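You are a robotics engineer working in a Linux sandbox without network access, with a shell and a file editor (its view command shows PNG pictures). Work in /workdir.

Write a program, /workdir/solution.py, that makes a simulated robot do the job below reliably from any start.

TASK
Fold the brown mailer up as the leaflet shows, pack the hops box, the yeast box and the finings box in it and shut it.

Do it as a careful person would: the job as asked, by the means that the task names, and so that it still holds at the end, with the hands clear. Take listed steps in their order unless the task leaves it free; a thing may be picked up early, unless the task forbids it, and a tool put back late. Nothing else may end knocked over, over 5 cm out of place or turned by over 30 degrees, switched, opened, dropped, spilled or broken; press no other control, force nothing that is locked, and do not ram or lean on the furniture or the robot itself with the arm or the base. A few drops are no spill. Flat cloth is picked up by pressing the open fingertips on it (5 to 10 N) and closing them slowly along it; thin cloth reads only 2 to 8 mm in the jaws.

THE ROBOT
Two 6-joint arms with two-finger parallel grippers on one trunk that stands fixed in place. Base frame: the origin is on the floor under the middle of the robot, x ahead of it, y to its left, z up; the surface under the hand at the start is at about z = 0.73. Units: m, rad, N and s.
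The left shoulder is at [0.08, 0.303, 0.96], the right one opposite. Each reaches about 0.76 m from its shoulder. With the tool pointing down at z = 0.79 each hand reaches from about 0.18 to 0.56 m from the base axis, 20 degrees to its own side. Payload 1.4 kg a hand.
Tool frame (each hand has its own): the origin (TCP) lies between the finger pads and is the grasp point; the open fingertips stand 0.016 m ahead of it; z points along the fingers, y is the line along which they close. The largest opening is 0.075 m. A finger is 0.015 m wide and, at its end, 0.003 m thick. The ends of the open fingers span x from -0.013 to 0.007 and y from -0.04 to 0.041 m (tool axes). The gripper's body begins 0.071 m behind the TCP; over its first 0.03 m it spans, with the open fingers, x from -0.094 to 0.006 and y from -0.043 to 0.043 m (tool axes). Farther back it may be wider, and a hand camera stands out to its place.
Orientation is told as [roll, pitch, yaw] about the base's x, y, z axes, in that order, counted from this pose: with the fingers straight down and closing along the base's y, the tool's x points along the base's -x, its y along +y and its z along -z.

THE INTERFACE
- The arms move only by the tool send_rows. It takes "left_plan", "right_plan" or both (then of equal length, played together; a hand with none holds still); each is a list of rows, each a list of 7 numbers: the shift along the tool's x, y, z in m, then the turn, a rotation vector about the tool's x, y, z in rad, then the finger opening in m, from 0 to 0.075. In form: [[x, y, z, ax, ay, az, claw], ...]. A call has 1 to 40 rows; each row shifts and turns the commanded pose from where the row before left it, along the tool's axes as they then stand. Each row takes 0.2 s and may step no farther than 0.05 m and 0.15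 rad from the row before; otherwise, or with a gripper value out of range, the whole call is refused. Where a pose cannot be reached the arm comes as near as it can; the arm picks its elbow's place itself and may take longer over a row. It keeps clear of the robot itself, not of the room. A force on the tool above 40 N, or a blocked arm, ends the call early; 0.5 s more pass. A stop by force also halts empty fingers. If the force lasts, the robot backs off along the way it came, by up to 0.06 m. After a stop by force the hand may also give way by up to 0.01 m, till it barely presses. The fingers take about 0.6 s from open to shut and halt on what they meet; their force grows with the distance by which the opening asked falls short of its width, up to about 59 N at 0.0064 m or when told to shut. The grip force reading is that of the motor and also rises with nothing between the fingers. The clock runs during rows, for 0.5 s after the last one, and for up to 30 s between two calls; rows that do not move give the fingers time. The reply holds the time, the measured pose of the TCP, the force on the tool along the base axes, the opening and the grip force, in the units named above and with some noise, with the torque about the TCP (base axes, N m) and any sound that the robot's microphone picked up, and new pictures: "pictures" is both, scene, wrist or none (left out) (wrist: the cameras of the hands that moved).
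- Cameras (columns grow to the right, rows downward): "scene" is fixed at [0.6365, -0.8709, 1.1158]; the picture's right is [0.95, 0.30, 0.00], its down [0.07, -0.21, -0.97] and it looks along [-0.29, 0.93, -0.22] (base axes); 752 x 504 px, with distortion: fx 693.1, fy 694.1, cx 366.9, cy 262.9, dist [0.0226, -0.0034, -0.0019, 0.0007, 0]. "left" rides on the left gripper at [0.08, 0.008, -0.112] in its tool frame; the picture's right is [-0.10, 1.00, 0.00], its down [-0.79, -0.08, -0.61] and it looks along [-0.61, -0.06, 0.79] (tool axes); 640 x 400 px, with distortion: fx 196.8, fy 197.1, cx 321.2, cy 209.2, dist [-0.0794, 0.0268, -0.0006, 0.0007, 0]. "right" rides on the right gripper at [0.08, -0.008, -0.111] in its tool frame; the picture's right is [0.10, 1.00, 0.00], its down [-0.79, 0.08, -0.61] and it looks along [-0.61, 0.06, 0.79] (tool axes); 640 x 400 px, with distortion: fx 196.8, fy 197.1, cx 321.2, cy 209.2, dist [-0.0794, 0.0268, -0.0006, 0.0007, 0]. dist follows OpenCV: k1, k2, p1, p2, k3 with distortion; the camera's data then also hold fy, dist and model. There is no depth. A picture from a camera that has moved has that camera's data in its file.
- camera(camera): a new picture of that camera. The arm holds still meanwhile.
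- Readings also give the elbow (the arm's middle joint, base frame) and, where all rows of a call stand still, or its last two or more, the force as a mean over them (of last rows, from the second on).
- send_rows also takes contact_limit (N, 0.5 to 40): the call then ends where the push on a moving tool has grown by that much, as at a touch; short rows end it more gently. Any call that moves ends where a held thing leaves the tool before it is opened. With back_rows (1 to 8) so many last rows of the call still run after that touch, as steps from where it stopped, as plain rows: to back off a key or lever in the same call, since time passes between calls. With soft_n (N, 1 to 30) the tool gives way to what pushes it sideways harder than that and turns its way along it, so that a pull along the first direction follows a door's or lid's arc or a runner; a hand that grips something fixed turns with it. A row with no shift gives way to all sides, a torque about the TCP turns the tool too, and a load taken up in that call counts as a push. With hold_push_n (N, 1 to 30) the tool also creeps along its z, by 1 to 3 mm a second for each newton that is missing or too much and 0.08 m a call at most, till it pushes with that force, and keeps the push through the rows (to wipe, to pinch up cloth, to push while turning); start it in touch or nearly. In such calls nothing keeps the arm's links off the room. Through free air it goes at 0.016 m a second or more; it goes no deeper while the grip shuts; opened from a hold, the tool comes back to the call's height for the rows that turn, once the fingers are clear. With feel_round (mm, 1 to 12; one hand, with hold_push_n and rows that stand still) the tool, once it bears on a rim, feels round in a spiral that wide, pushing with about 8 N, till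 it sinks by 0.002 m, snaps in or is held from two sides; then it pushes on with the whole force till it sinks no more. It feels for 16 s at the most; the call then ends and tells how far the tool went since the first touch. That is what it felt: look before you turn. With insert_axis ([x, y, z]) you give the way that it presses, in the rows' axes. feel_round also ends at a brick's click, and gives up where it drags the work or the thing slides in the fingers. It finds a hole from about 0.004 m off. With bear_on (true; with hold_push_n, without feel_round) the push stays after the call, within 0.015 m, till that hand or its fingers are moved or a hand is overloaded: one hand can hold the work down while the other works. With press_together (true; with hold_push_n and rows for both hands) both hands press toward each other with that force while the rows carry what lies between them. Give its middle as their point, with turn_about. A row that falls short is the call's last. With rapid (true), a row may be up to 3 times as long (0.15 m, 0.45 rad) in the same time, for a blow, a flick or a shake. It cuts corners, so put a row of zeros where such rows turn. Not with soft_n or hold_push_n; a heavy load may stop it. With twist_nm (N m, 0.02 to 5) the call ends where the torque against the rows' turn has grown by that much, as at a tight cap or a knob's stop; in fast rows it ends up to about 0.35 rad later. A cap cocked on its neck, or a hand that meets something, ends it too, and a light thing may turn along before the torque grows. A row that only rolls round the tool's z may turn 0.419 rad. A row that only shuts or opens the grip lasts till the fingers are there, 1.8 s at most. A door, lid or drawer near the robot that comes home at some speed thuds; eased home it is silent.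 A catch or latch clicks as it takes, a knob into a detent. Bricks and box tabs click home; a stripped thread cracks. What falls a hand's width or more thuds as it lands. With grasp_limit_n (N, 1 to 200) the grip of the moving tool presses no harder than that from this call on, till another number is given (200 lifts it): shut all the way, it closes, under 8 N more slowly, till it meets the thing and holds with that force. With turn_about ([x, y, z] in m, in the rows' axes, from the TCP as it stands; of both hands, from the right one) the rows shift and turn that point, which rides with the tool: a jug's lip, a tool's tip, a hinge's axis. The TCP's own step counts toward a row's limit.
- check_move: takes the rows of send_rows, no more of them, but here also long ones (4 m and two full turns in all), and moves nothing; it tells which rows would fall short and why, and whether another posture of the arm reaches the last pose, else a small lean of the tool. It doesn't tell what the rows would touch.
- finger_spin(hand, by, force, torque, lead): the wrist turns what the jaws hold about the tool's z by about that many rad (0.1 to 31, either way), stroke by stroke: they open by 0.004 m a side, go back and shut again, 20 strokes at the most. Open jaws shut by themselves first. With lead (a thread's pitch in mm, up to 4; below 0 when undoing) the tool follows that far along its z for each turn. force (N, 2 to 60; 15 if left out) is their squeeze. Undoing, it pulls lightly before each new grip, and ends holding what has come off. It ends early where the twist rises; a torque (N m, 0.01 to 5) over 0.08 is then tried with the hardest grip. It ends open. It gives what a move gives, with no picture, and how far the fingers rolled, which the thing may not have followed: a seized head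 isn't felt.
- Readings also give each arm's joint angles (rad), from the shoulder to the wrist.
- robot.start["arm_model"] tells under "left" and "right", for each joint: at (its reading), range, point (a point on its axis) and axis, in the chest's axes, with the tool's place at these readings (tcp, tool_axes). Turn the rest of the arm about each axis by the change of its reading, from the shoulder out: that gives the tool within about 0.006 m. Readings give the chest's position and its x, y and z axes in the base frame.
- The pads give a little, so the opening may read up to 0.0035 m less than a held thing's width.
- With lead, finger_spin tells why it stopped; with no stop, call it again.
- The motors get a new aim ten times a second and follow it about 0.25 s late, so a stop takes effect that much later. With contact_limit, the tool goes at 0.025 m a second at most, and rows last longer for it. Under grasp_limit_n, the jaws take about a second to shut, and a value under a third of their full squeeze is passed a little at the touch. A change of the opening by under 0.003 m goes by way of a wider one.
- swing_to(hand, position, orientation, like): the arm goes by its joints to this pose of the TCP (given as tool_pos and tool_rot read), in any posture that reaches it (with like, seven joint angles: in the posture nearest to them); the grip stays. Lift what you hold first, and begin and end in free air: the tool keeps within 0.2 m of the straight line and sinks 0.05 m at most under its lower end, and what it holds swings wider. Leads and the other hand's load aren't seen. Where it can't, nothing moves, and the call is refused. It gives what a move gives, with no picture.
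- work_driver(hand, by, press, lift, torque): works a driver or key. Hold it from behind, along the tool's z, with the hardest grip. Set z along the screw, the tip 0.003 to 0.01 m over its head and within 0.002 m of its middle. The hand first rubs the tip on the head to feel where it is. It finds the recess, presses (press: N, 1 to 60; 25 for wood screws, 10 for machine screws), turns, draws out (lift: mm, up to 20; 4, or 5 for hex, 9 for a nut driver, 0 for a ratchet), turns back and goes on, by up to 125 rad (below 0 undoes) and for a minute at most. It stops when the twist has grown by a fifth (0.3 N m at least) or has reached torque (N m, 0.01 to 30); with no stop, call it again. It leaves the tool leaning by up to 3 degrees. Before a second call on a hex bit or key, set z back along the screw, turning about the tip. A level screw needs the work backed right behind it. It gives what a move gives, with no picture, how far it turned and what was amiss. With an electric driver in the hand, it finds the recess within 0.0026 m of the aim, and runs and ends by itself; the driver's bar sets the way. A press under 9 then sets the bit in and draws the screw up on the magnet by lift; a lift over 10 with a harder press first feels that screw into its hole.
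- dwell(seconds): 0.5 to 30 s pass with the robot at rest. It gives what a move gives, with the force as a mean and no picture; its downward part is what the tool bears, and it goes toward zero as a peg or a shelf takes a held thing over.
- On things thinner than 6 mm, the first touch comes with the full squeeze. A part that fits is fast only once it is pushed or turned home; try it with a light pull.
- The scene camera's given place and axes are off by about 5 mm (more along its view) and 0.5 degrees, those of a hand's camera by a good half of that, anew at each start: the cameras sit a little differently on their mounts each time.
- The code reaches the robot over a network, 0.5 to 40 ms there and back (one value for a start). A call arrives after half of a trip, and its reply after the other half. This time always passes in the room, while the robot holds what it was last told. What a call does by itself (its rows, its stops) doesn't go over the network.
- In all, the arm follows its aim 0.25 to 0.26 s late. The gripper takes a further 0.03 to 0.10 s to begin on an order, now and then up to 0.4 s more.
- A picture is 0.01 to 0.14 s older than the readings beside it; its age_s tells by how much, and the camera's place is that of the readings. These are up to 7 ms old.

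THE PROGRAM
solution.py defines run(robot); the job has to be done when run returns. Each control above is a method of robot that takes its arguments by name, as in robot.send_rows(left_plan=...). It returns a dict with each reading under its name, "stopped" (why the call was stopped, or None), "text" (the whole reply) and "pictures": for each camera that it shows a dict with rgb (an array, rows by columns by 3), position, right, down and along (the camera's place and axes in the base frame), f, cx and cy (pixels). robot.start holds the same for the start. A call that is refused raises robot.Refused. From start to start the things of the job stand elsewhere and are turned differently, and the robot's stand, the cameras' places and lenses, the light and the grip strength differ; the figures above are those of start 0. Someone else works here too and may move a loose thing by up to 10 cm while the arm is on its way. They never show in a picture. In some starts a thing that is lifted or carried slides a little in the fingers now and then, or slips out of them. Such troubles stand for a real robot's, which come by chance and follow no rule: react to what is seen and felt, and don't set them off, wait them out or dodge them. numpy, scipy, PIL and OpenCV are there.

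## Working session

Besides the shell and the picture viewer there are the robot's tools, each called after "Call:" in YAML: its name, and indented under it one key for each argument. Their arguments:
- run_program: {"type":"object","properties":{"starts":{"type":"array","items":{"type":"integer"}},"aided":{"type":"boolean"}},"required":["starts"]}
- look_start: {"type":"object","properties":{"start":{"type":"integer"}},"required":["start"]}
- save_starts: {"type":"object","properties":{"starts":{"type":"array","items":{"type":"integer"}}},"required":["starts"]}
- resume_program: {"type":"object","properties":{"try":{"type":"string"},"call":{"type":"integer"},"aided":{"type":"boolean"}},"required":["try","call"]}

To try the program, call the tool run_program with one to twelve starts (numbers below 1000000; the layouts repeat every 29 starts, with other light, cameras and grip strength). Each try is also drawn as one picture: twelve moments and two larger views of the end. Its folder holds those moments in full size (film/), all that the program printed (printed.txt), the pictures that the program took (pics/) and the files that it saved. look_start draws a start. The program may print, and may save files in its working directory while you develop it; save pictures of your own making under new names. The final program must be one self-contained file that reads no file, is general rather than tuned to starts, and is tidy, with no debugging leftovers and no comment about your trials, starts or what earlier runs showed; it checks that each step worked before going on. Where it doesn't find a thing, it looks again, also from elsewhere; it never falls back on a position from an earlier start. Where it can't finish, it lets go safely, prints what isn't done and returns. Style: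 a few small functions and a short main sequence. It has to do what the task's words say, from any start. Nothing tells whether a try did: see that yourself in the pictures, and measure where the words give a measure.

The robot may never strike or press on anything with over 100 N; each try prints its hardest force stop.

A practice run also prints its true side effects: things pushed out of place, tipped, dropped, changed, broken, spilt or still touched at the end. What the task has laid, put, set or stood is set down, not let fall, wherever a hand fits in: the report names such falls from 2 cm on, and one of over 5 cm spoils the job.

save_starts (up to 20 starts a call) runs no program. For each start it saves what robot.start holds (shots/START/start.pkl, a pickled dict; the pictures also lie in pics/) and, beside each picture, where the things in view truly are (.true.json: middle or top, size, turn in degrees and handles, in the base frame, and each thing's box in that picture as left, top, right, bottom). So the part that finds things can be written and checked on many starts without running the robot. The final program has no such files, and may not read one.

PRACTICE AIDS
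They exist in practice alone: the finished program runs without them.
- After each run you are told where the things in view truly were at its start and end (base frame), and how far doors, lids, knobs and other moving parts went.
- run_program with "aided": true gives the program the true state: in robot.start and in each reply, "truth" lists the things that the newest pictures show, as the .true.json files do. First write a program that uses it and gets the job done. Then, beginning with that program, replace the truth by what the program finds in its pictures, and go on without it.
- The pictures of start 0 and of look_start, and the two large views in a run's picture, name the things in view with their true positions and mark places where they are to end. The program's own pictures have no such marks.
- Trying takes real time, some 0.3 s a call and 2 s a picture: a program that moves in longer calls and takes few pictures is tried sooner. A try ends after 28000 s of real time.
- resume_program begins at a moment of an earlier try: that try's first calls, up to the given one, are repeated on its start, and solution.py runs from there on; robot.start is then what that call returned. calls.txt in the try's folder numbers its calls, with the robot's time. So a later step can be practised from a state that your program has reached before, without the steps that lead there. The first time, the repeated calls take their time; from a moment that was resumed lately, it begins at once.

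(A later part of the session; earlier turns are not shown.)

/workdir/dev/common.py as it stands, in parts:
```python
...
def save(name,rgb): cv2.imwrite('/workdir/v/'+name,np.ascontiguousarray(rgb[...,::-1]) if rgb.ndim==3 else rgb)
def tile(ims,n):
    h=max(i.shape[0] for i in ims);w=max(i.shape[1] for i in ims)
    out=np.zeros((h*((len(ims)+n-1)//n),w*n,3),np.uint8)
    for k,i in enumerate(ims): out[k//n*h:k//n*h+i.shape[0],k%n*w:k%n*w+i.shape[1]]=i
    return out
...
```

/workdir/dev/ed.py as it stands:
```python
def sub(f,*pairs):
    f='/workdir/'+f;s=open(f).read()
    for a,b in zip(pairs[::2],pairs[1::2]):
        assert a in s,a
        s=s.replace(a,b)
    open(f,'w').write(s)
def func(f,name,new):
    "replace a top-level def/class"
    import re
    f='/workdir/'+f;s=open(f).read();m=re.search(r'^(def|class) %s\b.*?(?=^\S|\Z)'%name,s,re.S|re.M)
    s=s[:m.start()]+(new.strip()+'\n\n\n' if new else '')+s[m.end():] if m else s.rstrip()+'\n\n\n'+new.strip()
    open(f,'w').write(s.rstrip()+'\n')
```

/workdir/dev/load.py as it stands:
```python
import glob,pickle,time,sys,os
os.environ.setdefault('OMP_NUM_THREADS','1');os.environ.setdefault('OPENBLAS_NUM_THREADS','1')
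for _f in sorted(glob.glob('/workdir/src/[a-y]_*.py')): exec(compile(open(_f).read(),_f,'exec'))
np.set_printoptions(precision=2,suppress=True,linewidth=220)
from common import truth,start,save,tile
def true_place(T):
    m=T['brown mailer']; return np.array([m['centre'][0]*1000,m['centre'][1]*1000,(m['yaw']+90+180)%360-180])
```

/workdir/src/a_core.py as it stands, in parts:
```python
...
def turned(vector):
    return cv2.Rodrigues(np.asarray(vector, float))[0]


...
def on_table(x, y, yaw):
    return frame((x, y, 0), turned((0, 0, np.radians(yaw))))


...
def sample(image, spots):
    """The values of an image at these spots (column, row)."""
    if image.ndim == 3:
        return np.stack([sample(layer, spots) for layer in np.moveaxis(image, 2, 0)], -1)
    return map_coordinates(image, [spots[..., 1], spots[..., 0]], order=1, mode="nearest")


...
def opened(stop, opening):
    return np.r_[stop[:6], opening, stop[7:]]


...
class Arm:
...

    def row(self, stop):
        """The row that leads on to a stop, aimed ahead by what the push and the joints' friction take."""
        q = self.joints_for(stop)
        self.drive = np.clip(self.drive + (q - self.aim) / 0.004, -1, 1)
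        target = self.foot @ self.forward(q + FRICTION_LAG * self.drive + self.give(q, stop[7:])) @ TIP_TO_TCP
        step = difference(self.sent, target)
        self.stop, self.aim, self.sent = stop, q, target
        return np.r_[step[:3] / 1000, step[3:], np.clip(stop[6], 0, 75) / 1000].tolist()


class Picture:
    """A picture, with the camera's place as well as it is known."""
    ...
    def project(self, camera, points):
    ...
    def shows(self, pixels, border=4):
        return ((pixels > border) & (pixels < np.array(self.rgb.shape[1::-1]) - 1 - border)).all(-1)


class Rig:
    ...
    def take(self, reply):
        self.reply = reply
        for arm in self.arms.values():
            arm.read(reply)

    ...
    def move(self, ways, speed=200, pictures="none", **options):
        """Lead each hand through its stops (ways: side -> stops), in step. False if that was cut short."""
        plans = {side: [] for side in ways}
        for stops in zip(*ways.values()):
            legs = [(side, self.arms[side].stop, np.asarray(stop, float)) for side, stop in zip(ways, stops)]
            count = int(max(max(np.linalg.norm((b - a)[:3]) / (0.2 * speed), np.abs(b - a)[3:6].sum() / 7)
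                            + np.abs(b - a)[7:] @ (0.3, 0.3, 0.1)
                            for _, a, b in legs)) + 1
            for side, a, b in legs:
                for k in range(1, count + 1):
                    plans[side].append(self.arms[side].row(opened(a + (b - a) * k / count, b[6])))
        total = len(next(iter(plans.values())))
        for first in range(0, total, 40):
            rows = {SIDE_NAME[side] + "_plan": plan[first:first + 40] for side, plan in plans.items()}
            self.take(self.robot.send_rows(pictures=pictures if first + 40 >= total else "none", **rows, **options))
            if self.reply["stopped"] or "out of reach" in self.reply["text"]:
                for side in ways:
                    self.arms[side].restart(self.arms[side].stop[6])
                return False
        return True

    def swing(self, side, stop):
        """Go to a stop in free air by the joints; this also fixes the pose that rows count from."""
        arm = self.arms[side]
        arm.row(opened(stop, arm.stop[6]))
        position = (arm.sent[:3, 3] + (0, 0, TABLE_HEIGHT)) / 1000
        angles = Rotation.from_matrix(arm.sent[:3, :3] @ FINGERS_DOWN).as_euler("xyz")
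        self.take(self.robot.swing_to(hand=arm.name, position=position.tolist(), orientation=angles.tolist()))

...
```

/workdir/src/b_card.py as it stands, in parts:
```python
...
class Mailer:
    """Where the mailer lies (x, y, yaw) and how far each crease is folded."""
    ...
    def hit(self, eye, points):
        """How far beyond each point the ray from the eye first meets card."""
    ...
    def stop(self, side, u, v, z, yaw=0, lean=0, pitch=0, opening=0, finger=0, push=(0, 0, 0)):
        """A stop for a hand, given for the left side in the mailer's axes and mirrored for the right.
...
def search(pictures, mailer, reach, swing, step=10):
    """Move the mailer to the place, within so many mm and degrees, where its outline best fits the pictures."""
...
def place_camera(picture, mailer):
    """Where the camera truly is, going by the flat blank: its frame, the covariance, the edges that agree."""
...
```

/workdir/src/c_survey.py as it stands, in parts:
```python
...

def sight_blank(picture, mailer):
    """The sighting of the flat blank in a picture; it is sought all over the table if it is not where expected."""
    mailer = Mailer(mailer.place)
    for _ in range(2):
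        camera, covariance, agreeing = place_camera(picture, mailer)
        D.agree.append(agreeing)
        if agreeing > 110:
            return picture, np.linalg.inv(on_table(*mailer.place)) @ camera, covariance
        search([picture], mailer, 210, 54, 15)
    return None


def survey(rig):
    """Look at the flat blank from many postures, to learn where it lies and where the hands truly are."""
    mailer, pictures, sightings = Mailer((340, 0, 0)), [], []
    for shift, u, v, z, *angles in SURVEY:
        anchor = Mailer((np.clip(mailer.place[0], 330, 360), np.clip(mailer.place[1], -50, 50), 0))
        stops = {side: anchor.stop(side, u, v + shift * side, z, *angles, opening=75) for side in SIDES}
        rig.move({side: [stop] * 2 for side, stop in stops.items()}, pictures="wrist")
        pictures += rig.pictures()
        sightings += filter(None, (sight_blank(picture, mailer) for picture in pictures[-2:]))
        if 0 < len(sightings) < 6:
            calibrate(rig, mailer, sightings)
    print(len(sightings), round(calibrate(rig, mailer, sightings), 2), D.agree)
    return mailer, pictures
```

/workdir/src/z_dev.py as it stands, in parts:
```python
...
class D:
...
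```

Call:
run_program:
  starts: [0,3,5,12,14,17,18,21]
  aided: true

```text
start 0: the program ran to its end; ended at 21 s after 7 calls; force stops 0; side effects: none; picture: runs/049_start0/film.png
truly, at the start (base frame, m): brown mailer middle [0.25, 0.151, 0.731], turned -47.0 degrees; hops box middle [0.127, 0.484, 0.738], turned -101.0 degrees; brown mailer inside top [0.253, 0.154, 0.733], turned -47.0 degrees; yeast box middle [0.581, 0.18, 0.738], turned -151.0 degrees; finings box middle [0.608, 0.26, 0.738], turned 143.0 degrees; brown mailer right front ear middle [0.265, -0.003, 0.731], turned to -0.0 degrees (shut 90.0, open 0.0); brown mailer right outer wall middle [0.341, 0.054, 0.731], turned to 0.0 degrees (shut 90.0, open 0.0); brown mailer right wall top middle [0.367, 0.027, 0.731], turned to 0.0 degrees (shut 90.0, open 0.0); brown mailer front wall middle [0.181, 0.085, 0.731], turned to 0.0 degrees (shut 90.0, open 0.0); brown mailer right inner wall middle [0.393, -0.001, 0.731], turned to 0.0 degrees (shut 90.0, open 0.0); brown mailer left lid wing middle [0.312, 0.364, 0.731], turned to 0.0 degrees (shut 90.0, open 0.0); brown mailer right back ear middle [0.403, 0.127, 0.731], turned to 0.0 degrees (shut 90.0, open 0.0); brown mailer left back ear middle [0.235, 0.305, 0.731], turned to 0.0 degrees (shut 90.0, open 0.0); brown mailer lid middle [0.389, 0.281, 0.731], turned to -0.0 degrees (shut 90.0, open 0.0); brown mailer back wall middle [0.32, 0.217, 0.731], turned to -0.0 degrees (shut 90.0, open 0.0); brown mailer tuck flap middle [0.455, 0.344, 0.731], turned to -0.0 degrees (shut 90.0, open 0.0)
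truly, at the end (base frame, m): brown mailer middle [0.25, 0.151, 0.731], turned -47.0 degrees; hops box middle [0.127, 0.484, 0.738], turned -101.0 degrees; brown mailer inside top [0.253, 0.154, 0.733], turned -47.0 degrees; yeast box middle [0.581, 0.18, 0.738], turned -151.0 degrees; finings box middle [0.608, 0.26, 0.738], turned 143.0 degrees; brown mailer right back ear middle [0.403, 0.127, 0.731], turned to 0.0 degrees (shut 90.0, open 0.0); brown mailer right outer wall middle [0.341, 0.054, 0.731], turned to 0.0 degrees (shut 90.0, open 0.0); brown mailer right wall top middle [0.367, 0.027, 0.731], turned to 0.0 degrees (shut 90.0, open 0.0); brown mailer right inner wall middle [0.393, -0.001, 0.731], turned to 0.0 degrees (shut 90.0, open 0.0); brown mailer right lid wing middle [0.467, 0.2, 0.731], turned to 0.0 degrees (shut 90.0, open 0.0); brown mailer back wall middle [0.32, 0.217, 0.731], turned to -0.0 degrees (shut 90.0, open 0.0); brown mailer right front ear middle [0.265, -0.003, 0.731], turned to -0.0 degrees (shut 90.0, open 0.0); brown mailer lid middle [0.389, 0.281, 0.731], turned to -0.0 degrees (shut 90.0, open 0.0); brown mailer front wall middle [0.181, 0.085, 0.731], turned to 0.0 degrees (shut 90.0, open 0.0); brown mailer tuck flap middle [0.455, 0.344, 0.731], turned to -0.0 degrees (shut 90.0, open 0.0); brown mailer left back ear middle [0.235, 0.305, 0.731], turned to 0.0 degrees (shut 90.0, open 0.0)
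truly, parts that move: brown mailer right front ear turns from 90 (shut) to 0 (open) degrees: -0 at the start, -0 to -0 on the way, -0 at the end; brown mailer right outer wall turns from 90 (shut) to 0 (open) degrees: 0 at the start, 0 to 0 on the way, 0 at the end; brown mailer right wall top turns from 90 (shut) to 0 (open) degrees: 0 at the start, 0 to 0 on the way, 0 at the end; brown mailer front wall turns from 90 (shut) to 0 (open) degrees: 0 at the start, 0 to 0 on the way, 0 at the end; brown mailer right inner wall turns from 90 (shut) to 0 (open) degrees: 0 at the start, 0 to 0 on the way, 0 at the end; brown mailer left lid wing turns from 90 (shut) to 0 (open) degrees: 0 at the start, 0 to 0 on the way, 0 at the end; brown mailer right back ear turns from 90 (shut) to 0 (open) degrees: 0 at the start, 0 to 0 on the way, 0 at the end; brown mailer left back ear turns from 90 (shut) to 0 (open) degrees: 0 at the start, 0 to 0 on the way, 0 at the end
Traceback (most recent call last):
  File "solution.py", line 1032, in run
    try: trial(robot)
         ~~~~~^^^^^^^
  File "solution.py", line 1040, in trial
    begin(robot)
    ~~~~~^^^^^^^
  File "solution.py", line 1020, in begin
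    m,D.survey=survey(rig);print('gauge',m.place-D.place)
               ~~~~~~^^^^^
  File "solution.py", line 564, in survey
    rig.move({side: [stop] * 2 for side, stop in stops.items()}, pictures="wrist")
    ~~~~~~~~^^^^^^^^^^^^^^^^^^^^^^^^^^^^^^^^^^^^^^^^^^^^^^^^^^^^^^^^^^^^^^^^^^^^^^
  File "solution.py", line 274, in move
    self.take(self.robot.send_rows(pictures=pictures if first + 40 >= total else "none", **rows, **options))
              ~~~~~~~~~~~~~~~~~~~~^^^^^^^^^^^^^^^^^^^^^^^^^^^^^^^^^^^^^^^^^^^^^^^^^^^^^^^^^^^^^^^^^^^^^^^^^
Refused: row 1 steps farther than a row can; nothing moved

start 3: the program ran to its end; ended at 52 s after 16 calls; force stops 0; side effects: none; picture: runs/049_start3/film.png
truly, at the start (base frame, m): brown mailer middle [0.289, -0.109, 0.731], turned -91.0 degrees; hops box middle [0.313, 0.207, 0.738], turned 43.0 degrees; brown mailer inside top [0.293, -0.109, 0.733], turned -91.0 degrees; yeast box middle [0.392, -0.338, 0.738], turned 120.0 degrees; finings box middle [0.542, -0.362, 0.738], turned -2.0 degrees; brown mailer left outer wall middle [0.292, 0.024, 0.731], turned to 0.0 degrees (shut 90.0, open 0.0); brown mailer right outer wall middle [0.286, -0.242, 0.731], turned to 0.0 degrees (shut 90.0, open 0.0); brown mailer left wall top middle [0.293, 0.062, 0.731], turned to 0.0 degrees (shut 90.0, open 0.0); brown mailer right wall top middle [0.285, -0.28, 0.731], turned to 0.0 degrees (shut 90.0, open 0.0); brown mailer left inner wall middle [0.294, 0.099, 0.731], turned to 0.0 degrees (shut 90.0, open 0.0); brown mailer right inner wall middle [0.284, -0.317, 0.731], turned to 0.0 degrees (shut 90.0, open 0.0); brown mailer left front ear middle [0.198, 0.016, 0.731], turned to -0.0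 degrees (shut 90.0, open 0.0); brown mailer right back ear middle [0.381, -0.234, 0.731], turned to 0.0 degrees (shut 90.0, open 0.0); brown mailer left back ear middle [0.387, 0.011, 0.731], turned to 0.0 degrees (shut 90.0, open 0.0); brown mailer right front ear middle [0.191, -0.229, 0.731], turned to -0.0 degrees (shut 90.0, open 0.0); brown mailer front wall middle [0.193, -0.107, 0.731], turned to 0.0 degrees (shut 90.0, open 0.0)
truly, at the end (base frame, m): brown mailer middle [0.289, -0.109, 0.731], turned -91.0 degrees; hops box middle [0.313, 0.207, 0.738], turned 43.0 degrees; brown mailer inside top [0.293, -0.109, 0.733], turned -91.0 degrees; yeast box middle [0.392, -0.338, 0.738], turned 120.0 degrees; finings box middle [0.542, -0.362, 0.738], turned -2.0 degrees; brown mailer right inner wall middle [0.284, -0.317, 0.731], turned to 0.0 degrees (shut 90.0, open 0.0); brown mailer right wall top middle [0.285, -0.28, 0.731], turned to 0.0 degrees (shut 90.0, open 0.0); brown mailer right outer wall middle [0.286, -0.242, 0.731], turned to 0.0 degrees (shut 90.0, open 0.0); brown mailer right back ear middle [0.381, -0.234, 0.731], turned to 0.0 degrees (shut 90.0, open 0.0); brown mailer left inner wall middle [0.294, 0.099, 0.731], turned to 0.0 degrees (shut 90.0, open 0.0); folded green t-shirt middle [0.357, -0.595, 0.759], turned -89.0 degrees; brown mailer right front ear middle [0.191, -0.229, 0.731], turned to -0.0 degrees (shut 90.0, open 0.0); brown mailer right lid wing middle [0.477, -0.227, 0.731], turned to 0.0 degrees (shut 90.0, open 0.0); folded green t-shirt middle [0.353, -0.593, 0.739], turned -91.0 degrees; brown mailer left wall top middle [0.293, 0.062, 0.731], turned to 0.0 degrees (shut 90.0, open 0.0); brown mailer left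 outer wall middle [0.292, 0.024, 0.731], turned to 0.0 degrees (shut 90.0, open 0.0)
truly, parts that move: brown mailer left outer wall turns from 90 (shut) to 0 (open) degrees: 0 at the start, 0 to 0 on the way, 0 at the end; brown mailer right outer wall turns from 90 (shut) to 0 (open) degrees: 0 at the start, 0 to 0 on the way, 0 at the end; brown mailer left wall top turns from 90 (shut) to 0 (open) degrees: 0 at the start, 0 to 0 on the way, 0 at the end; brown mailer right wall top turns from 90 (shut) to 0 (open) degrees: 0 at the start, 0 to 0 on the way, 0 at the end; brown mailer left inner wall turns from 90 (shut) to 0 (open) degrees: 0 at the start, 0 to 0 on the way, 0 at the end; brown mailer right inner wall turns from 90 (shut) to 0 (open) degrees: 0 at the start, 0 to 0 on the way, 0 at the end; brown mailer left front ear turns from 90 (shut) to 0 (open) degrees: -0 at the start, -0 to -0 on the way, -0 at the end; brown mailer right back ear turns from 90 (shut) to 0 (open) degrees: 0 at the start, 0 to 0 on the way, 0 at the end
27 0.59 [49, 226, 66, 279, 237, 271, 226, 224, 222, 222, 184, 183, 147, 148, 136, 185, 151, 159, 134, 154, 174, 136, 203, 235, 230, 276, 111, 103, 103, 158, 198]
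gauge [-3.9 -1.5 -0.7]

start 5: the program ran to its end; ended at 53 s after 16 calls; force stops 0; side effects: none; picture: runs/049_start5/film.png
truly, at the start (base frame, m): brown mailer middle [0.296, 0.029, 0.731], turned -72.0 degrees; hops box middle [0.517, 0.295, 0.738], turned 72.0 degrees; brown mailer inside top [0.3, 0.031, 0.733], turned -72.0 degrees; yeast box middle [0.53, -0.118, 0.738], turned -79.0 degrees; finings box middle [0.5, -0.267, 0.738], turned -28.0 degrees; folded green t-shirt middle [0.357, -0.495, 0.759], turned -89.0 degrees; folded green t-shirt middle [0.353, -0.493, 0.739], turned -91.0 degrees; brown mailer left back ear middle [0.348, 0.175, 0.731], turned to 0.0 degrees (shut 90.0, open 0.0); brown mailer left lid wing middle [0.442, 0.196, 0.731], turned to 0.0 degrees (shut 90.0, open 0.0); brown mailer back wall middle [0.387, 0.059, 0.731], turned to -0.0 degrees (shut 90.0, open 0.0); brown mailer left outer wall middle [0.255, 0.156, 0.731], turned to 0.0 degrees (shut 90.0, open 0.0); brown mailer lid middle [0.477, 0.088, 0.731], turned to -0.0 degrees (shut 90.0, open 0.0); brown mailer left wall top middle [0.243, 0.192, 0.731], turned to 0.0 degrees (shut 90.0, open 0.0); brown mailer left inner wall middle [0.231, 0.227, 0.731], turned to 0.0 degrees (shut 90.0, open 0.0); brown mailer tuck flap middle [0.563, 0.117, 0.731], turned to -0.0 degrees (shut 90.0, open 0.0); brown mailer left front ear middle [0.168, 0.117, 0.731], turned to -0.0 degrees (shut 90.0, open 0.0)
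truly, at the end (base frame, m): brown mailer middle [0.296, 0.029, 0.731], turned -72.0 degrees; hops box middle [0.517, 0.295, 0.738], turned 72.0 degrees; brown mailer inside top [0.3, 0.031, 0.733], turned -72.0 degrees; yeast box middle [0.53, -0.118, 0.738], turned -79.0 degrees; finings box middle [0.5, -0.267, 0.738], turned -28.0 degrees; brown mailer right inner wall middle [0.36, -0.168, 0.731], turned to 0.0 degrees (shut 90.0, open 0.0); brown mailer left inner wall middle [0.231, 0.227, 0.731], turned to 0.0 degrees (shut 90.0, open 0.0); folded green t-shirt middle [0.357, -0.495, 0.759], turned -89.0 degrees; brown mailer right wall top middle [0.349, -0.133, 0.731], turned to 0.0 degrees (shut 90.0, open 0.0); brown mailer left back ear middle [0.348, 0.175, 0.731], turned to 0.0 degrees (shut 90.0, open 0.0); brown mailer left wall top middle [0.243, 0.192, 0.731], turned to 0.0 degrees (shut 90.0, open 0.0); folded green t-shirt middle [0.353, -0.493, 0.739], turned -91.0 degrees; brown mailer left lid wing middle [0.442, 0.196, 0.731], turned to 0.0 degrees (shut 90.0, open 0.0); brown mailer right front ear middle [0.244, -0.116, 0.731], turned to -0.0 degrees (shut 90.0, open 0.0); brown mailer right outer wall middle [0.337, -0.097, 0.731], turned to 0.0 degrees (shut 90.0, open 0.0); brown mailer left outer wall middle [0.255, 0.156, 0.731], turned to 0.0 degrees (shut 90.0, open 0.0)
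truly, parts that move: brown mailer left back ear turns from 90 (shut) to 0 (open) degrees: 0 at the start, 0 to 0 on the way, 0 at the end; brown mailer left lid wing turns from 90 (shut) to 0 (open) degrees: 0 at the start, 0 to 0 on the way, 0 at the end; brown mailer back wall turns from 90 (shut) to 0 (open) degrees: -0 at the start, -0 to -0 on the way, -0 at the end; brown mailer left outer wall turns from 90 (shut) to 0 (open) degrees: 0 at the start, 0 to 0 on the way, 0 at the end; brown mailer lid turns from 90 (shut) to 0 (open) degrees: -0 at the start, -0 to -0 on the way, -0 at the end; brown mailer left wall top turns from 90 (shut) to 0 (open) degrees: 0 at the start, 0 to 0 on the way, 0 at the end; brown mailer left inner wall turns from 90 (shut) to 0 (open) degrees: 0 at the start, 0 to 0 on the way, 0 at the end; brown mailer tuck flap turns from 90 (shut) to 0 (open) degrees: -0 at the start, -0 to -0 on the way, -0 at the end
28 0.57 [35, 266, 53, 244, 251, 263, 226, 173, 280, 189, 182, 134, 144, 156, 167, 186, 200, 239, 141, 144, 154, 170, 233, 229, 262, 230, 112, 112, 219, 165]
gauge [5.2 4.  0.5]

start 12: the program ran to its end; ended at 53 s after 16 calls; force stops 0; side effects: none; picture: runs/049_start12/film.png
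truly, at the start (base frame, m): brown mailer middle [0.265, -0.025, 0.731], turned -107.0 degrees; hops box middle [0.497, 0.172, 0.738], turned -174.0 degrees; brown mailer inside top [0.269, -0.026, 0.733], turned -107.0 degrees; yeast box middle [0.539, -0.261, 0.738], turned 59.0 degrees; finings box middle [0.267, -0.353, 0.738], turned -37.0 degrees; brown mailer front wall middle [0.173, 0.003, 0.731], turned to 0.0 degrees (shut 90.0, open 0.0); brown mailer left outer wall middle [0.303, 0.102, 0.731], turned to 0.0 degrees (shut 90.0, open 0.0); brown mailer back wall middle [0.357, -0.053, 0.731], turned to -0.0 degrees (shut 90.0, open 0.0); brown mailer left front ear middle [0.21, 0.12, 0.731], turned to -0.0 degrees (shut 90.0, open 0.0); brown mailer left back ear middle [0.391, 0.065, 0.731], turned to 0.0 degrees (shut 90.0, open 0.0); brown mailer left wall top middle [0.314, 0.139, 0.731], turned to 0.0 degrees (shut 90.0, open 0.0); brown mailer right back ear middle [0.32, -0.17, 0.731], turned to 0.0 degrees (shut 90.0, open 0.0); brown mailer right lid wing middle [0.415, -0.188, 0.731], turned to 0.0 degrees (shut 90.0, open 0.0); brown mailer right outer wall middle [0.226, -0.152, 0.731], turned to 0.0 degrees (shut 90.0, open 0.0); brown mailer right front ear middle [0.139, -0.115, 0.731], turned to -0.0 degrees (shut 90.0, open 0.0); brown mailer left inner wall middle [0.325, 0.174, 0.731], turned to 0.0 degrees (shut 90.0, open 0.0)
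truly, at the end (base frame, m): brown mailer middle [0.265, -0.025, 0.731], turned -107.0 degrees; hops box middle [0.497, 0.172, 0.738], turned -174.0 degrees; brown mailer inside top [0.269, -0.026, 0.733], turned -107.0 degrees; yeast box middle [0.539, -0.261, 0.738], turned 59.0 degrees; finings box middle [0.267, -0.353, 0.738], turned -37.0 degrees; brown mailer left inner wall middle [0.325, 0.174, 0.731], turned to 0.0 degrees (shut 90.0, open 0.0); brown mailer left wall top middle [0.314, 0.139, 0.731], turned to 0.0 degrees (shut 90.0, open 0.0); brown mailer right inner wall middle [0.204, -0.224, 0.731], turned to 0.0 degrees (shut 90.0, open 0.0); brown mailer right back ear middle [0.32, -0.17, 0.731], turned to 0.0 degrees (shut 90.0, open 0.0); brown mailer right lid wing middle [0.415, -0.188, 0.731], turned to 0.0 degrees (shut 90.0, open 0.0); brown mailer right wall top middle [0.215, -0.188, 0.731], turned to 0.0 degrees (shut 90.0, open 0.0); brown mailer left outer wall middle [0.303, 0.102, 0.731], turned to 0.0 degrees (shut 90.0, open 0.0); brown mailer left front ear middle [0.21, 0.12, 0.731], turned to -0.0 degrees (shut 90.0, open 0.0); brown mailer right outer wall middle [0.226, -0.152, 0.731], turned to 0.0 degrees (shut 90.0, open 0.0); folded green t-shirt middle [0.357, -0.595, 0.759], turned -89.0 degrees; folded green t-shirt middle [0.353, -0.593, 0.739], turned -91.0 degrees
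truly, parts that move: brown mailer front wall turns from 90 (shut) to 0 (open) degrees: 0 at the start, 0 to 0 on the way, 0 at the end; brown mailer left outer wall turns from 90 (shut) to 0 (open) degrees: 0 at the start, 0 to 0 on the way, 0 at the end; brown mailer back wall turns from 90 (shut) to 0 (open) degrees: -0 at the start, -0 to -0 on the way, -0 at the end; brown mailer left front ear turns from 90 (shut) to 0 (open) degrees: -0 at the start, -0 to -0 on the way, -0 at the end; brown mailer left back ear turns from 90 (shut) to 0 (open) degrees: 0 at the start, 0 to 0 on the way, 0 at the end; brown mailer left wall top turns from 90 (shut) to 0 (open) degrees: 0 at the start, 0 to 0 on the way, 0 at the end; brown mailer right back ear turns from 90 (shut) to 0 (open) degrees: 0 at the start, 0 to 0 on the way, 0 at the end; brown mailer right lid wing turns from 90 (shut) to 0 (open) degrees: 0 at the start, 0 to 0 on the way, 0 at the end
25 0.48 [54, 240, 29, 48, 222, 210, 243, 180, 240, 185, 190, 168, 162, 129, 147, 166, 171, 135, 145, 148, 171, 130, 218, 198, 223, 242, 99, 99, 92, 92, 176, 199]
gauge [ 7.7 -3.1 -0.4]

start 14: the program ran to its end; ended at 54 s after 16 calls; force stops 0; side effects: none; picture: runs/049_start14/film.png
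truly, at the start (base frame, m): brown mailer middle [0.316, -0.143, 0.731], turned -107.0 degrees; hops box middle [0.542, 0.056, 0.738], turned 16.0 degrees; brown mailer inside top [0.32, -0.144, 0.733], turned -107.0 degrees; yeast box middle [0.487, -0.42, 0.738], turned 142.0 degrees; finings box middle [0.612, -0.379, 0.738], turned -79.0 degrees; brown mailer left front ear middle [0.262, 0.002, 0.731], turned to -0.0 degrees (shut 90.0, open 0.0); brown mailer left outer wall middle [0.356, -0.016, 0.731], turned to 0.0 degrees (shut 90.0, open 0.0); brown mailer front wall middle [0.225, -0.114, 0.731], turned to 0.0 degrees (shut 90.0, open 0.0); brown mailer left wall top middle [0.367, 0.02, 0.731], turned to 0.0 degrees (shut 90.0, open 0.0); brown mailer left inner wall middle [0.378, 0.056, 0.731], turned to 0.0 degrees (shut 90.0, open 0.0); brown mailer right outer wall middle [0.277, -0.27, 0.731], turned to 0.0 degrees (shut 90.0, open 0.0); brown mailer right wall top middle [0.266, -0.306, 0.731], turned to 0.0 degrees (shut 90.0, open 0.0); brown mailer left back ear middle [0.443, -0.054, 0.731], turned to 0.0 degrees (shut 90.0, open 0.0); brown mailer right inner wall middle [0.255, -0.342, 0.731], turned to 0.0 degrees (shut 90.0, open 0.0); brown mailer right back ear middle [0.371, -0.288, 0.731], turned to 0.0 degrees (shut 90.0, open 0.0); brown mailer right front ear middle [0.19, -0.232, 0.731], turned to -0.0 degrees (shut 90.0, open 0.0)
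truly, at the end (base frame, m): brown mailer middle [0.316, -0.143, 0.731], turned -107.0 degrees; hops box middle [0.542, 0.056, 0.738], turned 16.0 degrees; brown mailer inside top [0.32, -0.144, 0.733], turned -107.0 degrees; yeast box middle [0.487, -0.42, 0.738], turned 142.0 degrees; finings box middle [0.612, -0.379, 0.738], turned -79.0 degrees; brown mailer right back ear middle [0.371, -0.288, 0.731], turned to 0.0 degrees (shut 90.0, open 0.0); brown mailer right inner wall middle [0.255, -0.342, 0.731], turned to 0.0 degrees (shut 90.0, open 0.0); brown mailer right wall top middle [0.266, -0.306, 0.731], turned to 0.0 degrees (shut 90.0, open 0.0); brown mailer right outer wall middle [0.277, -0.27, 0.731], turned to 0.0 degrees (shut 90.0, open 0.0); brown mailer right lid wing middle [0.465, -0.307, 0.731], turned to 0.0 degrees (shut 90.0, open 0.0); brown mailer right front ear middle [0.19, -0.232, 0.731], turned to -0.0 degrees (shut 90.0, open 0.0); brown mailer back wall middle [0.408, -0.171, 0.731], turned to -0.0 degrees (shut 90.0, open 0.0); brown mailer left inner wall middle [0.378, 0.056, 0.731], turned to 0.0 degrees (shut 90.0, open 0.0); brown mailer lid middle [0.498, -0.199, 0.731], turned to -0.0 degrees (shut 90.0, open 0.0); folded green t-shirt middle [0.408, -0.645, 0.759], turned -89.0 degrees; brown mailer left wall top middle [0.367, 0.02, 0.731], turned to 0.0 degrees (shut 90.0, open 0.0)
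truly, parts that move: brown mailer left front ear turns from 90 (shut) to 0 (open) degrees: -0 at the start, -0 to -0 on the way, -0 at the end; brown mailer left outer wall turns from 90 (shut) to 0 (open) degrees: 0 at the start, 0 to 0 on the way, 0 at the end; brown mailer front wall turns from 90 (shut) to 0 (open) degrees: 0 at the start, 0 to 0 on the way, 0 at the end; brown mailer left wall top turns from 90 (shut) to 0 (open) degrees: 0 at the start, 0 to 0 on the way, 0 at the end; brown mailer left inner wall turns from 90 (shut) to 0 (open) degrees: 0 at the start, 0 to 0 on the way, 0 at the end; brown mailer right outer wall turns from 90 (shut) to 0 (open) degrees: 0 at the start, 0 to 0 on the way, 0 at the end; brown mailer right wall top turns from 90 (shut) to 0 (open) degrees: 0 at the start, 0 to 0 on the way, 0 at the end; brown mailer left back ear turns from 90 (shut) to 0 (open) degrees: 0 at the start, 0 to 0 on the way, 0 at the end
26 0.6 [29, 224, 26, 256, 231, 233, 242, 234, 230, 224, 167, 184, 150, 59, 47, 138, 182, 140, 121, 139, 121, 186, 167, 197, 217, 201, 274, 111, 106, 106, 198, 202]
gauge [-13.3  -3.7  -0.7]

start 17: the program ran to its end; ended at 5 s after 4 calls; force stops 0; side effects: none; picture: runs/049_start17/film.png
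truly, at the start (base frame, m): brown mailer middle [0.393, -0.004, 0.731], turned -126.0 degrees; hops box middle [0.641, 0.252, 0.738], turned 26.0 degrees; brown mailer inside top [0.396, -0.007, 0.733], turned -126.0 degrees; yeast box middle [0.52, -0.299, 0.738], turned -11.0 degrees; finings box middle [0.686, -0.301, 0.738], turned -73.0 degrees; brown mailer front wall middle [0.315, 0.052, 0.731], turned to 0.0 degrees (shut 90.0, open 0.0); brown mailer right inner wall middle [0.271, -0.173, 0.731], turned to 0.0 degrees (shut 90.0, open 0.0); brown mailer right back ear middle [0.398, -0.159, 0.731], turned to 0.0 degrees (shut 90.0, open 0.0); brown mailer right wall top middle [0.293, -0.143, 0.731], turned to 0.0 degrees (shut 90.0, open 0.0); brown mailer right outer wall middle [0.315, -0.112, 0.731], turned to 0.0 degrees (shut 90.0, open 0.0); brown mailer left front ear middle [0.388, 0.15, 0.731], turned to -0.0 degrees (shut 90.0, open 0.0); brown mailer right lid wing middle [0.482, -0.208, 0.731], turned to 0.0 degrees (shut 90.0, open 0.0); brown mailer left outer wall middle [0.471, 0.104, 0.731], turned to 0.0 degrees (shut 90.0, open 0.0); brown mailer right front ear middle [0.244, -0.048, 0.731], turned to -0.0 degrees (shut 90.0, open 0.0); brown mailer left wall top middle [0.493, 0.134, 0.731], turned to 0.0 degrees (shut 90.0, open 0.0); brown mailer back wall middle [0.471, -0.061, 0.731], turned to -0.0 degrees (shut 90.0, open 0.0)
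truly, at the end (base frame, m): brown mailer middle [0.393, -0.004, 0.731], turned -126.0 degrees; hops box middle [0.641, 0.252, 0.738], turned 26.0 degrees; brown mailer inside top [0.396, -0.007, 0.733], turned -126.0 degrees; yeast box middle [0.52, -0.299, 0.738], turned -11.0 degrees; finings box middle [0.686, -0.301, 0.738], turned -73.0 degrees; brown mailer right wall top middle [0.293, -0.143, 0.731], turned to 0.0 degrees (shut 90.0, open 0.0); brown mailer right inner wall middle [0.271, -0.173, 0.731], turned to 0.0 degrees (shut 90.0, open 0.0); brown mailer left front ear middle [0.388, 0.15, 0.731], turned to -0.0 degrees (shut 90.0, open 0.0); brown mailer right outer wall middle [0.315, -0.112, 0.731], turned to 0.0 degrees (shut 90.0, open 0.0); brown mailer right back ear middle [0.398, -0.159, 0.731], turned to 0.0 degrees (shut 90.0, open 0.0); brown mailer front wall middle [0.315, 0.052, 0.731], turned to 0.0 degrees (shut 90.0, open 0.0); brown mailer right lid wing middle [0.482, -0.208, 0.731], turned to 0.0 degrees (shut 90.0, open 0.0); brown mailer right front ear middle [0.244, -0.048, 0.731], turned to -0.0 degrees (shut 90.0, open 0.0); brown mailer left outer wall middle [0.471, 0.104, 0.731], turned to 0.0 degrees (shut 90.0, open 0.0); brown mailer left wall top middle [0.493, 0.134, 0.731], turned to 0.0 degrees (shut 90.0, open 0.0); brown mailer left inner wall middle [0.515, 0.164, 0.731], turned to 0.0 degrees (shut 90.0, open 0.0)
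truly, parts that move: brown mailer front wall turns from 90 (shut) to 0 (open) degrees: 0 at the start, 0 to 0 on the way, 0 at the end; brown mailer right inner wall turns from 90 (shut) to 0 (open) degrees: 0 at the start, 0 to 0 on the way, 0 at the end; brown mailer right back ear turns from 90 (shut) to 0 (open) degrees: 0 at the start, 0 to 0 on the way, 0 at the end; brown mailer right wall top turns from 90 (shut) to 0 (open) degrees: 0 at the start, 0 to 0 on the way, 0 at the end; brown mailer right outer wall turns from 90 (shut) to 0 (open) degrees: 0 at the start, 0 to 0 on the way, 0 at the end; brown mailer left front ear turns from 90 (shut) to 0 (open) degrees: -0 at the start, -0 to -0 on the way, -0 at the end; brown mailer right lid wing turns from 90 (shut) to 0 (open) degrees: 0 at the start, 0 to 0 on the way, 0 at the end; brown mailer left outer wall turns from 90 (shut) to 0 (open) degrees: 0 at the start, 0 to 0 on the way, 0 at the end
Traceback (most recent call last):
  File "solution.py", line 1032, in run
    try: trial(robot)
         ~~~~~^^^^^^^
  File "solution.py", line 1040, in trial
    begin(robot)
    ~~~~~^^^^^^^
  File "solution.py", line 1020, in begin
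    m,D.survey=survey(rig);print('gauge',m.place-D.place)
               ~~~~~~^^^^^
  File "solution.py", line 564, in survey
    rig.move({side: [stop] * 2 for side, stop in stops.items()}, pictures="wrist")
    ~~~~~~~~^^^^^^^^^^^^^^^^^^^^^^^^^^^^^^^^^^^^^^^^^^^^^^^^^^^^^^^^^^^^^^^^^^^^^^
  File "solution.py", line 274, in move
    self.take(self.robot.send_rows(pictures=pictures if first + 40 >= total else "none", **rows, **options))
              ~~~~~~~~~~~~~~~~~~~~^^^^^^^^^^^^^^^^^^^^^^^^^^^^^^^^^^^^^^^^^^^^^^^^^^^^^^^^^^^^^^^^^^^^^^^^^
Refused: row 1 steps farther than a row can; nothing moved

start 18: the program ran to its end; ended at 5 s after 4 calls; force stops 0; side effects: none; picture: runs/049_start18/film.png
truly, at the start (base frame, m): brown mailer middle [0.307, 0.051, 0.731], turned -124.0 degrees; hops box middle [0.506, 0.319, 0.738], turned -167.0 degrees; brown mailer inside top [0.31, 0.049, 0.733], turned -124.0 degrees; yeast box middle [0.494, -0.239, 0.738], turned 30.0 degrees; finings box middle [0.596, -0.255, 0.738], turned -122.0 degrees; brown mailer right lid wing middle [0.402, -0.149, 0.731], turned to 0.0 degrees (shut 90.0, open 0.0); brown mailer right back ear middle [0.317, -0.103, 0.731], turned to 0.0 degrees (shut 90.0, open 0.0); brown mailer lid middle [0.465, -0.055, 0.731], turned to -0.0 degrees (shut 90.0, open 0.0); brown mailer back wall middle [0.387, -0.003, 0.731], turned to -0.0 degrees (shut 90.0, open 0.0); brown mailer right outer wall middle [0.233, -0.059, 0.731], turned to 0.0 degrees (shut 90.0, open 0.0); brown mailer right wall top middle [0.212, -0.091, 0.731], turned to 0.0 degrees (shut 90.0, open 0.0); brown mailer right inner wall middle [0.191, -0.122, 0.731], turned to 0.0 degrees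 (shut 90.0, open 0.0); brown mailer tuck flap middle [0.54, -0.106, 0.731], turned to -0.0 degrees (shut 90.0, open 0.0); brown mailer left outer wall middle [0.381, 0.161, 0.731], turned to 0.0 degrees (shut 90.0, open 0.0); brown mailer front wall middle [0.227, 0.105, 0.731], turned to 0.0 degrees (shut 90.0, open 0.0); brown mailer left front ear middle [0.297, 0.206, 0.731], turned to -0.0 degrees (shut 90.0, open 0.0)
truly, at the end (base frame, m): brown mailer middle [0.307, 0.051, 0.731], turned -124.0 degrees; hops box middle [0.506, 0.319, 0.738], turned -167.0 degrees; brown mailer inside top [0.31, 0.049, 0.733], turned -124.0 degrees; yeast box middle [0.494, -0.239, 0.738], turned 30.0 degrees; finings box middle [0.596, -0.255, 0.738], turned -122.0 degrees; brown mailer left front ear middle [0.297, 0.206, 0.731], turned to -0.0 degrees (shut 90.0, open 0.0); brown mailer left outer wall middle [0.381, 0.161, 0.731], turned to 0.0 degrees (shut 90.0, open 0.0); brown mailer left wall top middle [0.402, 0.193, 0.731], turned to 0.0 degrees (shut 90.0, open 0.0); brown mailer right lid wing middle [0.402, -0.149, 0.731], turned to 0.0 degrees (shut 90.0, open 0.0); brown mailer right back ear middle [0.317, -0.103, 0.731], turned to 0.0 degrees (shut 90.0, open 0.0); brown mailer left inner wall middle [0.423, 0.224, 0.731], turned to 0.0 degrees (shut 90.0, open 0.0); brown mailer front wall middle [0.227, 0.105, 0.731], turned to 0.0 degrees (shut 90.0, open 0.0); brown mailer left back ear middle [0.454, 0.1, 0.731], turned to 0.0 degrees (shut 90.0, open 0.0); brown mailer right wall top middle [0.212, -0.091, 0.731], turned to 0.0 degrees (shut 90.0, open 0.0); brown mailer right inner wall middle [0.191, -0.122, 0.731], turned to 0.0 degrees (shut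 90.0, open 0.0); brown mailer right outer wall middle [0.233, -0.059, 0.731], turned to 0.0 degrees (shut 90.0, open 0.0)
truly, parts that move: brown mailer right lid wing turns from 90 (shut) to 0 (open) degrees: 0 at the start, 0 to 0 on the way, 0 at the end; brown mailer right back ear turns from 90 (shut) to 0 (open) degrees: 0 at the start, 0 to 0 on the way, 0 at the end; brown mailer lid turns from 90 (shut) to 0 (open) degrees: -0 at the start, -0 to -0 on the way, -0 at the end; brown mailer back wall turns from 90 (shut) to 0 (open) degrees: -0 at the start, -0 to -0 on the way, -0 at the end; brown mailer right outer wall turns from 90 (shut) to 0 (open) degrees: 0 at the start, 0 to 0 on the way, 0 at the end; brown mailer right wall top turns from 90 (shut) to 0 (open) degrees: 0 at the start, 0 to 0 on the way, 0 at the end; brown mailer right inner wall turns from 90 (shut) to 0 (open) degrees: 0 at the start, 0 to 0 on the way, 0 at the end; brown mailer tuck flap turns from 90 (shut) to 0 (open) degrees: -0 at the start, -0 to -0 on the way, -0 at the end
Traceback (most recent call last):
  File "solution.py", line 1032, in run
    try: trial(robot)
         ~~~~~^^^^^^^
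  File "solution.py", line 1040, in trial
    begin(robot)
    ~~~~~^^^^^^^
  File "solution.py", line 1020, in begin
    m,D.survey=survey(rig);print('gauge',m.place-D.place)
               ~~~~~~^^^^^
  File "solution.py", line 564, in survey
    rig.move({side: [stop] * 2 for side, stop in stops.items()}, pictures="wrist")
    ~~~~~~~~^^^^^^^^^^^^^^^^^^^^^^^^^^^^^^^^^^^^^^^^^^^^^^^^^^^^^^^^^^^^^^^^^^^^^^
  File "solution.py", line 274, in move
    self.take(self.robot.send_rows(pictures=pictures if first + 40 >= total else "none", **rows, **options))
              ~~~~~~~~~~~~~~~~~~~~^^^^^^^^^^^^^^^^^^^^^^^^^^^^^^^^^^^^^^^^^^^^^^^^^^^^^^^^^^^^^^^^^^^^^^^^^
Refused: row 1 steps farther than a row can; nothing moved

start 21: the program ran to its end; ended at 53 s after 16 calls; force stops 0; side effects: none; picture: runs/049_start21/film.png
truly, at the start (base frame, m): brown mailer middle [0.257, 0.035, 0.731], turned -86.0 degrees; hops box middle [0.352, 0.336, 0.738], turned 18.0 degrees; brown mailer inside top [0.26, 0.036, 0.733], turned -86.0 degrees; yeast box middle [0.49, -0.248, 0.738], turned 159.0 degrees; finings box middle [0.546, -0.092, 0.738], turned 88.0 degrees; brown mailer right outer wall middle [0.267, -0.097, 0.731], turned to 0.0 degrees (shut 90.0, open 0.0); brown mailer left outer wall middle [0.246, 0.168, 0.731], turned to 0.0 degrees (shut 90.0, open 0.0); brown mailer left wall top middle [0.244, 0.206, 0.731], turned to 0.0 degrees (shut 90.0, open 0.0); brown mailer right wall top middle [0.269, -0.135, 0.731], turned to 0.0 degrees (shut 90.0, open 0.0); brown mailer left back ear middle [0.342, 0.165, 0.731], turned to 0.0 degrees (shut 90.0, open 0.0); brown mailer left inner wall middle [0.241, 0.243, 0.731], turned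 to 0.0 degrees (shut 90.0, open 0.0); brown mailer right back ear middle [0.36, -0.08, 0.731], turned to 0.0 degrees (shut 90.0, open 0.0); brown mailer right inner wall middle [0.272, -0.172, 0.731], turned to 0.0 degrees (shut 90.0, open 0.0); brown mailer right front ear middle [0.171, -0.094, 0.731], turned to -0.0 degrees (shut 90.0, open 0.0); brown mailer left front ear middle [0.153, 0.151, 0.731], turned to -0.0 degrees (shut 90.0, open 0.0); brown mailer back wall middle [0.352, 0.043, 0.731], turned to -0.0 degrees (shut 90.0, open 0.0)
truly, at the end (base frame, m): brown mailer middle [0.257, 0.035, 0.731], turned -86.0 degrees; hops box middle [0.352, 0.336, 0.738], turned 18.0 degrees; brown mailer inside top [0.26, 0.036, 0.733], turned -86.0 degrees; yeast box middle [0.49, -0.248, 0.738], turned 159.0 degrees; finings box middle [0.546, -0.092, 0.738], turned 88.0 degrees; brown mailer right inner wall middle [0.272, -0.172, 0.731], turned to 0.0 degrees (shut 90.0, open 0.0); brown mailer left inner wall middle [0.241, 0.243, 0.731], turned to 0.0 degrees (shut 90.0, open 0.0); brown mailer right wall top middle [0.269, -0.135, 0.731], turned to 0.0 degrees (shut 90.0, open 0.0); folded green t-shirt middle [0.357, -0.495, 0.759], turned -89.0 degrees; brown mailer left wall top middle [0.244, 0.206, 0.731], turned to 0.0 degrees (shut 90.0, open 0.0); folded green t-shirt middle [0.353, -0.493, 0.739], turned -91.0 degrees; brown mailer left back ear middle [0.342, 0.165, 0.731], turned to 0.0 degrees (shut 90.0, open 0.0); brown mailer right outer wall middle [0.267, -0.097, 0.731], turned to 0.0 degrees (shut 90.0, open 0.0); brown mailer left outer wall middle [0.246, 0.168, 0.731], turned to 0.0 degrees (shut 90.0, open 0.0); brown mailer right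 back ear middle [0.36, -0.08, 0.731], turned to 0.0 degrees (shut 90.0, open 0.0); brown mailer left lid wing middle [0.438, 0.162, 0.731], turned to 0.0 degrees (shut 90.0, open 0.0)
truly, parts that move: brown mailer right outer wall turns from 90 (shut) to 0 (open) degrees: 0 at the start, 0 to 0 on the way, 0 at the end; brown mailer left outer wall turns from 90 (shut) to 0 (open) degrees: 0 at the start, 0 to 0 on the way, 0 at the end; brown mailer left wall top turns from 90 (shut) to 0 (open) degrees: 0 at the start, 0 to 0 on the way, 0 at the end; brown mailer right wall top turns from 90 (shut) to 0 (open) degrees: 0 at the start, 0 to 0 on the way, 0 at the end; brown mailer left back ear turns from 90 (shut) to 0 (open) degrees: 0 at the start, 0 to 0 on the way, 0 at the end; brown mailer left inner wall turns from 90 (shut) to 0 (open) degrees: 0 at the start, 0 to 0 on the way, 0 at the end; brown mailer right back ear turns from 90 (shut) to 0 (open) degrees: 0 at the start, 0 to 0 on the way, 0 at the end; brown mailer right inner wall turns from 90 (shut) to 0 (open) degrees: 0 at the start, 0 to 0 on the way, 0 at the end
26 0.59 [40, 228, 44, 212, 221, 224, 240, 175, 239, 178, 182, 159, 161, 196, 137, 159, 179, 219, 131, 154, 150, 154, 234, 244, 240, 230, 87, 87, 88, 88, 191, 181]
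gauge [-2.8  0.2  0. ]
```

```bash
cd /workdir/dev && python - <<'E'
from ed import *
sub('src/a_core.py','''    def row(self, stop):
        """The row that leads on to a stop, aimed ahead by what the push and the joints' friction take."""''','''    def step(self, stop):
        """The shift and turn that lead on to a stop, aimed ahead by what the push and the joints' friction take."""''',
'''        return np.r_[step[:3] / 1000, step[3:], np.clip(stop[6], 0, 75) / 1000].tolist()
''','''        return np.r_[step[:3] / 1000, step[3:], np.clip(stop[6], 0, 75) / 1000]
''','''            for side, a, b in legs:
                for k in range(1, count + 1):
                    plans[side].append(self.arms[side].row(opened(a + (b - a) * k / count, b[6])))
''','''            for k in range(1, count + 1):
                steps = {side: self.arms[side].step(opened(a + (b - a) * k / count, b[6])) for side, a, b in legs}
                parts = int(max(max(np.linalg.norm(step[:3]) / 0.049, np.linalg.norm(step[3:6]) / 0.148)
                                for step in steps.values())) + 1
                for side, step in steps.items():
                    plans[side] += [np.r_[step[:3] @ turned(step[3:6] * j / parts) / parts, step[3:6] / parts, step[6]].tolist()
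                                    for j in range(parts)]
''','arm.row(opened','arm.step(opened')
func('src/c_survey.py','sight_blank','''
def sight_blank(picture, mailer):
    """The sighting of the flat blank in a picture; it is sought all over the table if it is not where expected."""
    guess = Mailer(mailer.place)
    for _ in range(2):
        camera, covariance, agreeing = place_camera(picture, guess)
        D.agree.append(agreeing)
        if agreeing > 110:
            mailer.place = guess.place
            return picture, np.linalg.inv(on_table(*guess.place)) @ camera, covariance
        search([picture], guess, 210, 54, 15)
    return None
''')
sub('src/c_survey.py',', 2), D.agree)',', 2))')
E
cat >> load.py <<'E'
def thaw(d):
    p=Picture.__new__(Picture);p.__dict__.update(d,arm=None);return p
def surveyed(s):
    tr,pl,P=pickle.load(open('/workdir/cache/cal2_%d.pkl'%s,'rb'));return Mailer(pl),[thaw(p) for p in P]
def runlog(r): return pickle.load(open(sorted(glob.glob('/workdir/runs/%s*'%r))[-1]+'/log.pkl','rb'))
E
cat > t14.py <<'E'
from load import *
GRID=np.stack(np.meshgrid(np.arange(0,900,5.),np.arange(-600,650,5.),0,indexing='ij'),-1)[:,:,0]
def table_map(pictures,mailer):
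    blank=np.isfinite(mailer.hit(np.array([400,0,1e5]),GRID.reshape(-1,3))).reshape(GRID.shape[:2])
    grow=lambda m,n:cv2.dilate(np.uint8(m),np.ones((n,n)))>0
    ring=grow(blank,13)&~grow(blank,3)
    yes=seen=0;ims=[]
    for p in pictures:
        cam=p.camera();q=p.project(cam,GRID);c=sample(cv2.blur(p.logs,(3,3)),q)
        ok=p.shows(q)&(np.linalg.norm(GRID-cam[:3,3],axis=2)<3*cam[2,3])
        warm=c[...,0]-c[...,2]>0.18
        if (ring&ok&warm).sum()<100: continue
        c=c-np.median(c[ring&ok&warm],0)
        ok&=(c[...,1]>-0.7)|warm
        like=(abs(c[...,0]-c[...,1])<0.045)&(abs(c[...,1]-c[...,2])<0.09)&(c[...,1]>-0.6)
        yes=yes+(like&ok)*1;seen=seen+ok*1;ims.append(np.where(ok[...,None],c,np.nan))
    return yes/(seen+.5),np.nanmedian(ims,0),blank
if __name__=='__main__':
  ims=[]
  for s in eval(sys.argv[1]):
    m,P=surveyed(s);t=time.time();f,c,b=table_map(P,m);print(time.time()-t)
    ims.append(np.vstack([np.clip(np.exp(np.nan_to_num(c,nan=-3))*(190,170,135),0,255).astype(np.uint8)[::-1,::-1],np.dstack([np.uint8(f*255)]*3)[::-1,::-1]]))
  save('a.png',cv2.resize(tile(ims,5),None,fx=1.25,fy=1.25))
E
python t14.py 3,5,12,14,21 2>&1 | grep -v -i warn
```

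```text
  return yes/(seen+.5),np.nanmedian(ims,0),blank
0.5280277729034424
0.44469356536865234
0.44649195671081543
0.44950318336486816
0.44842529296875
```

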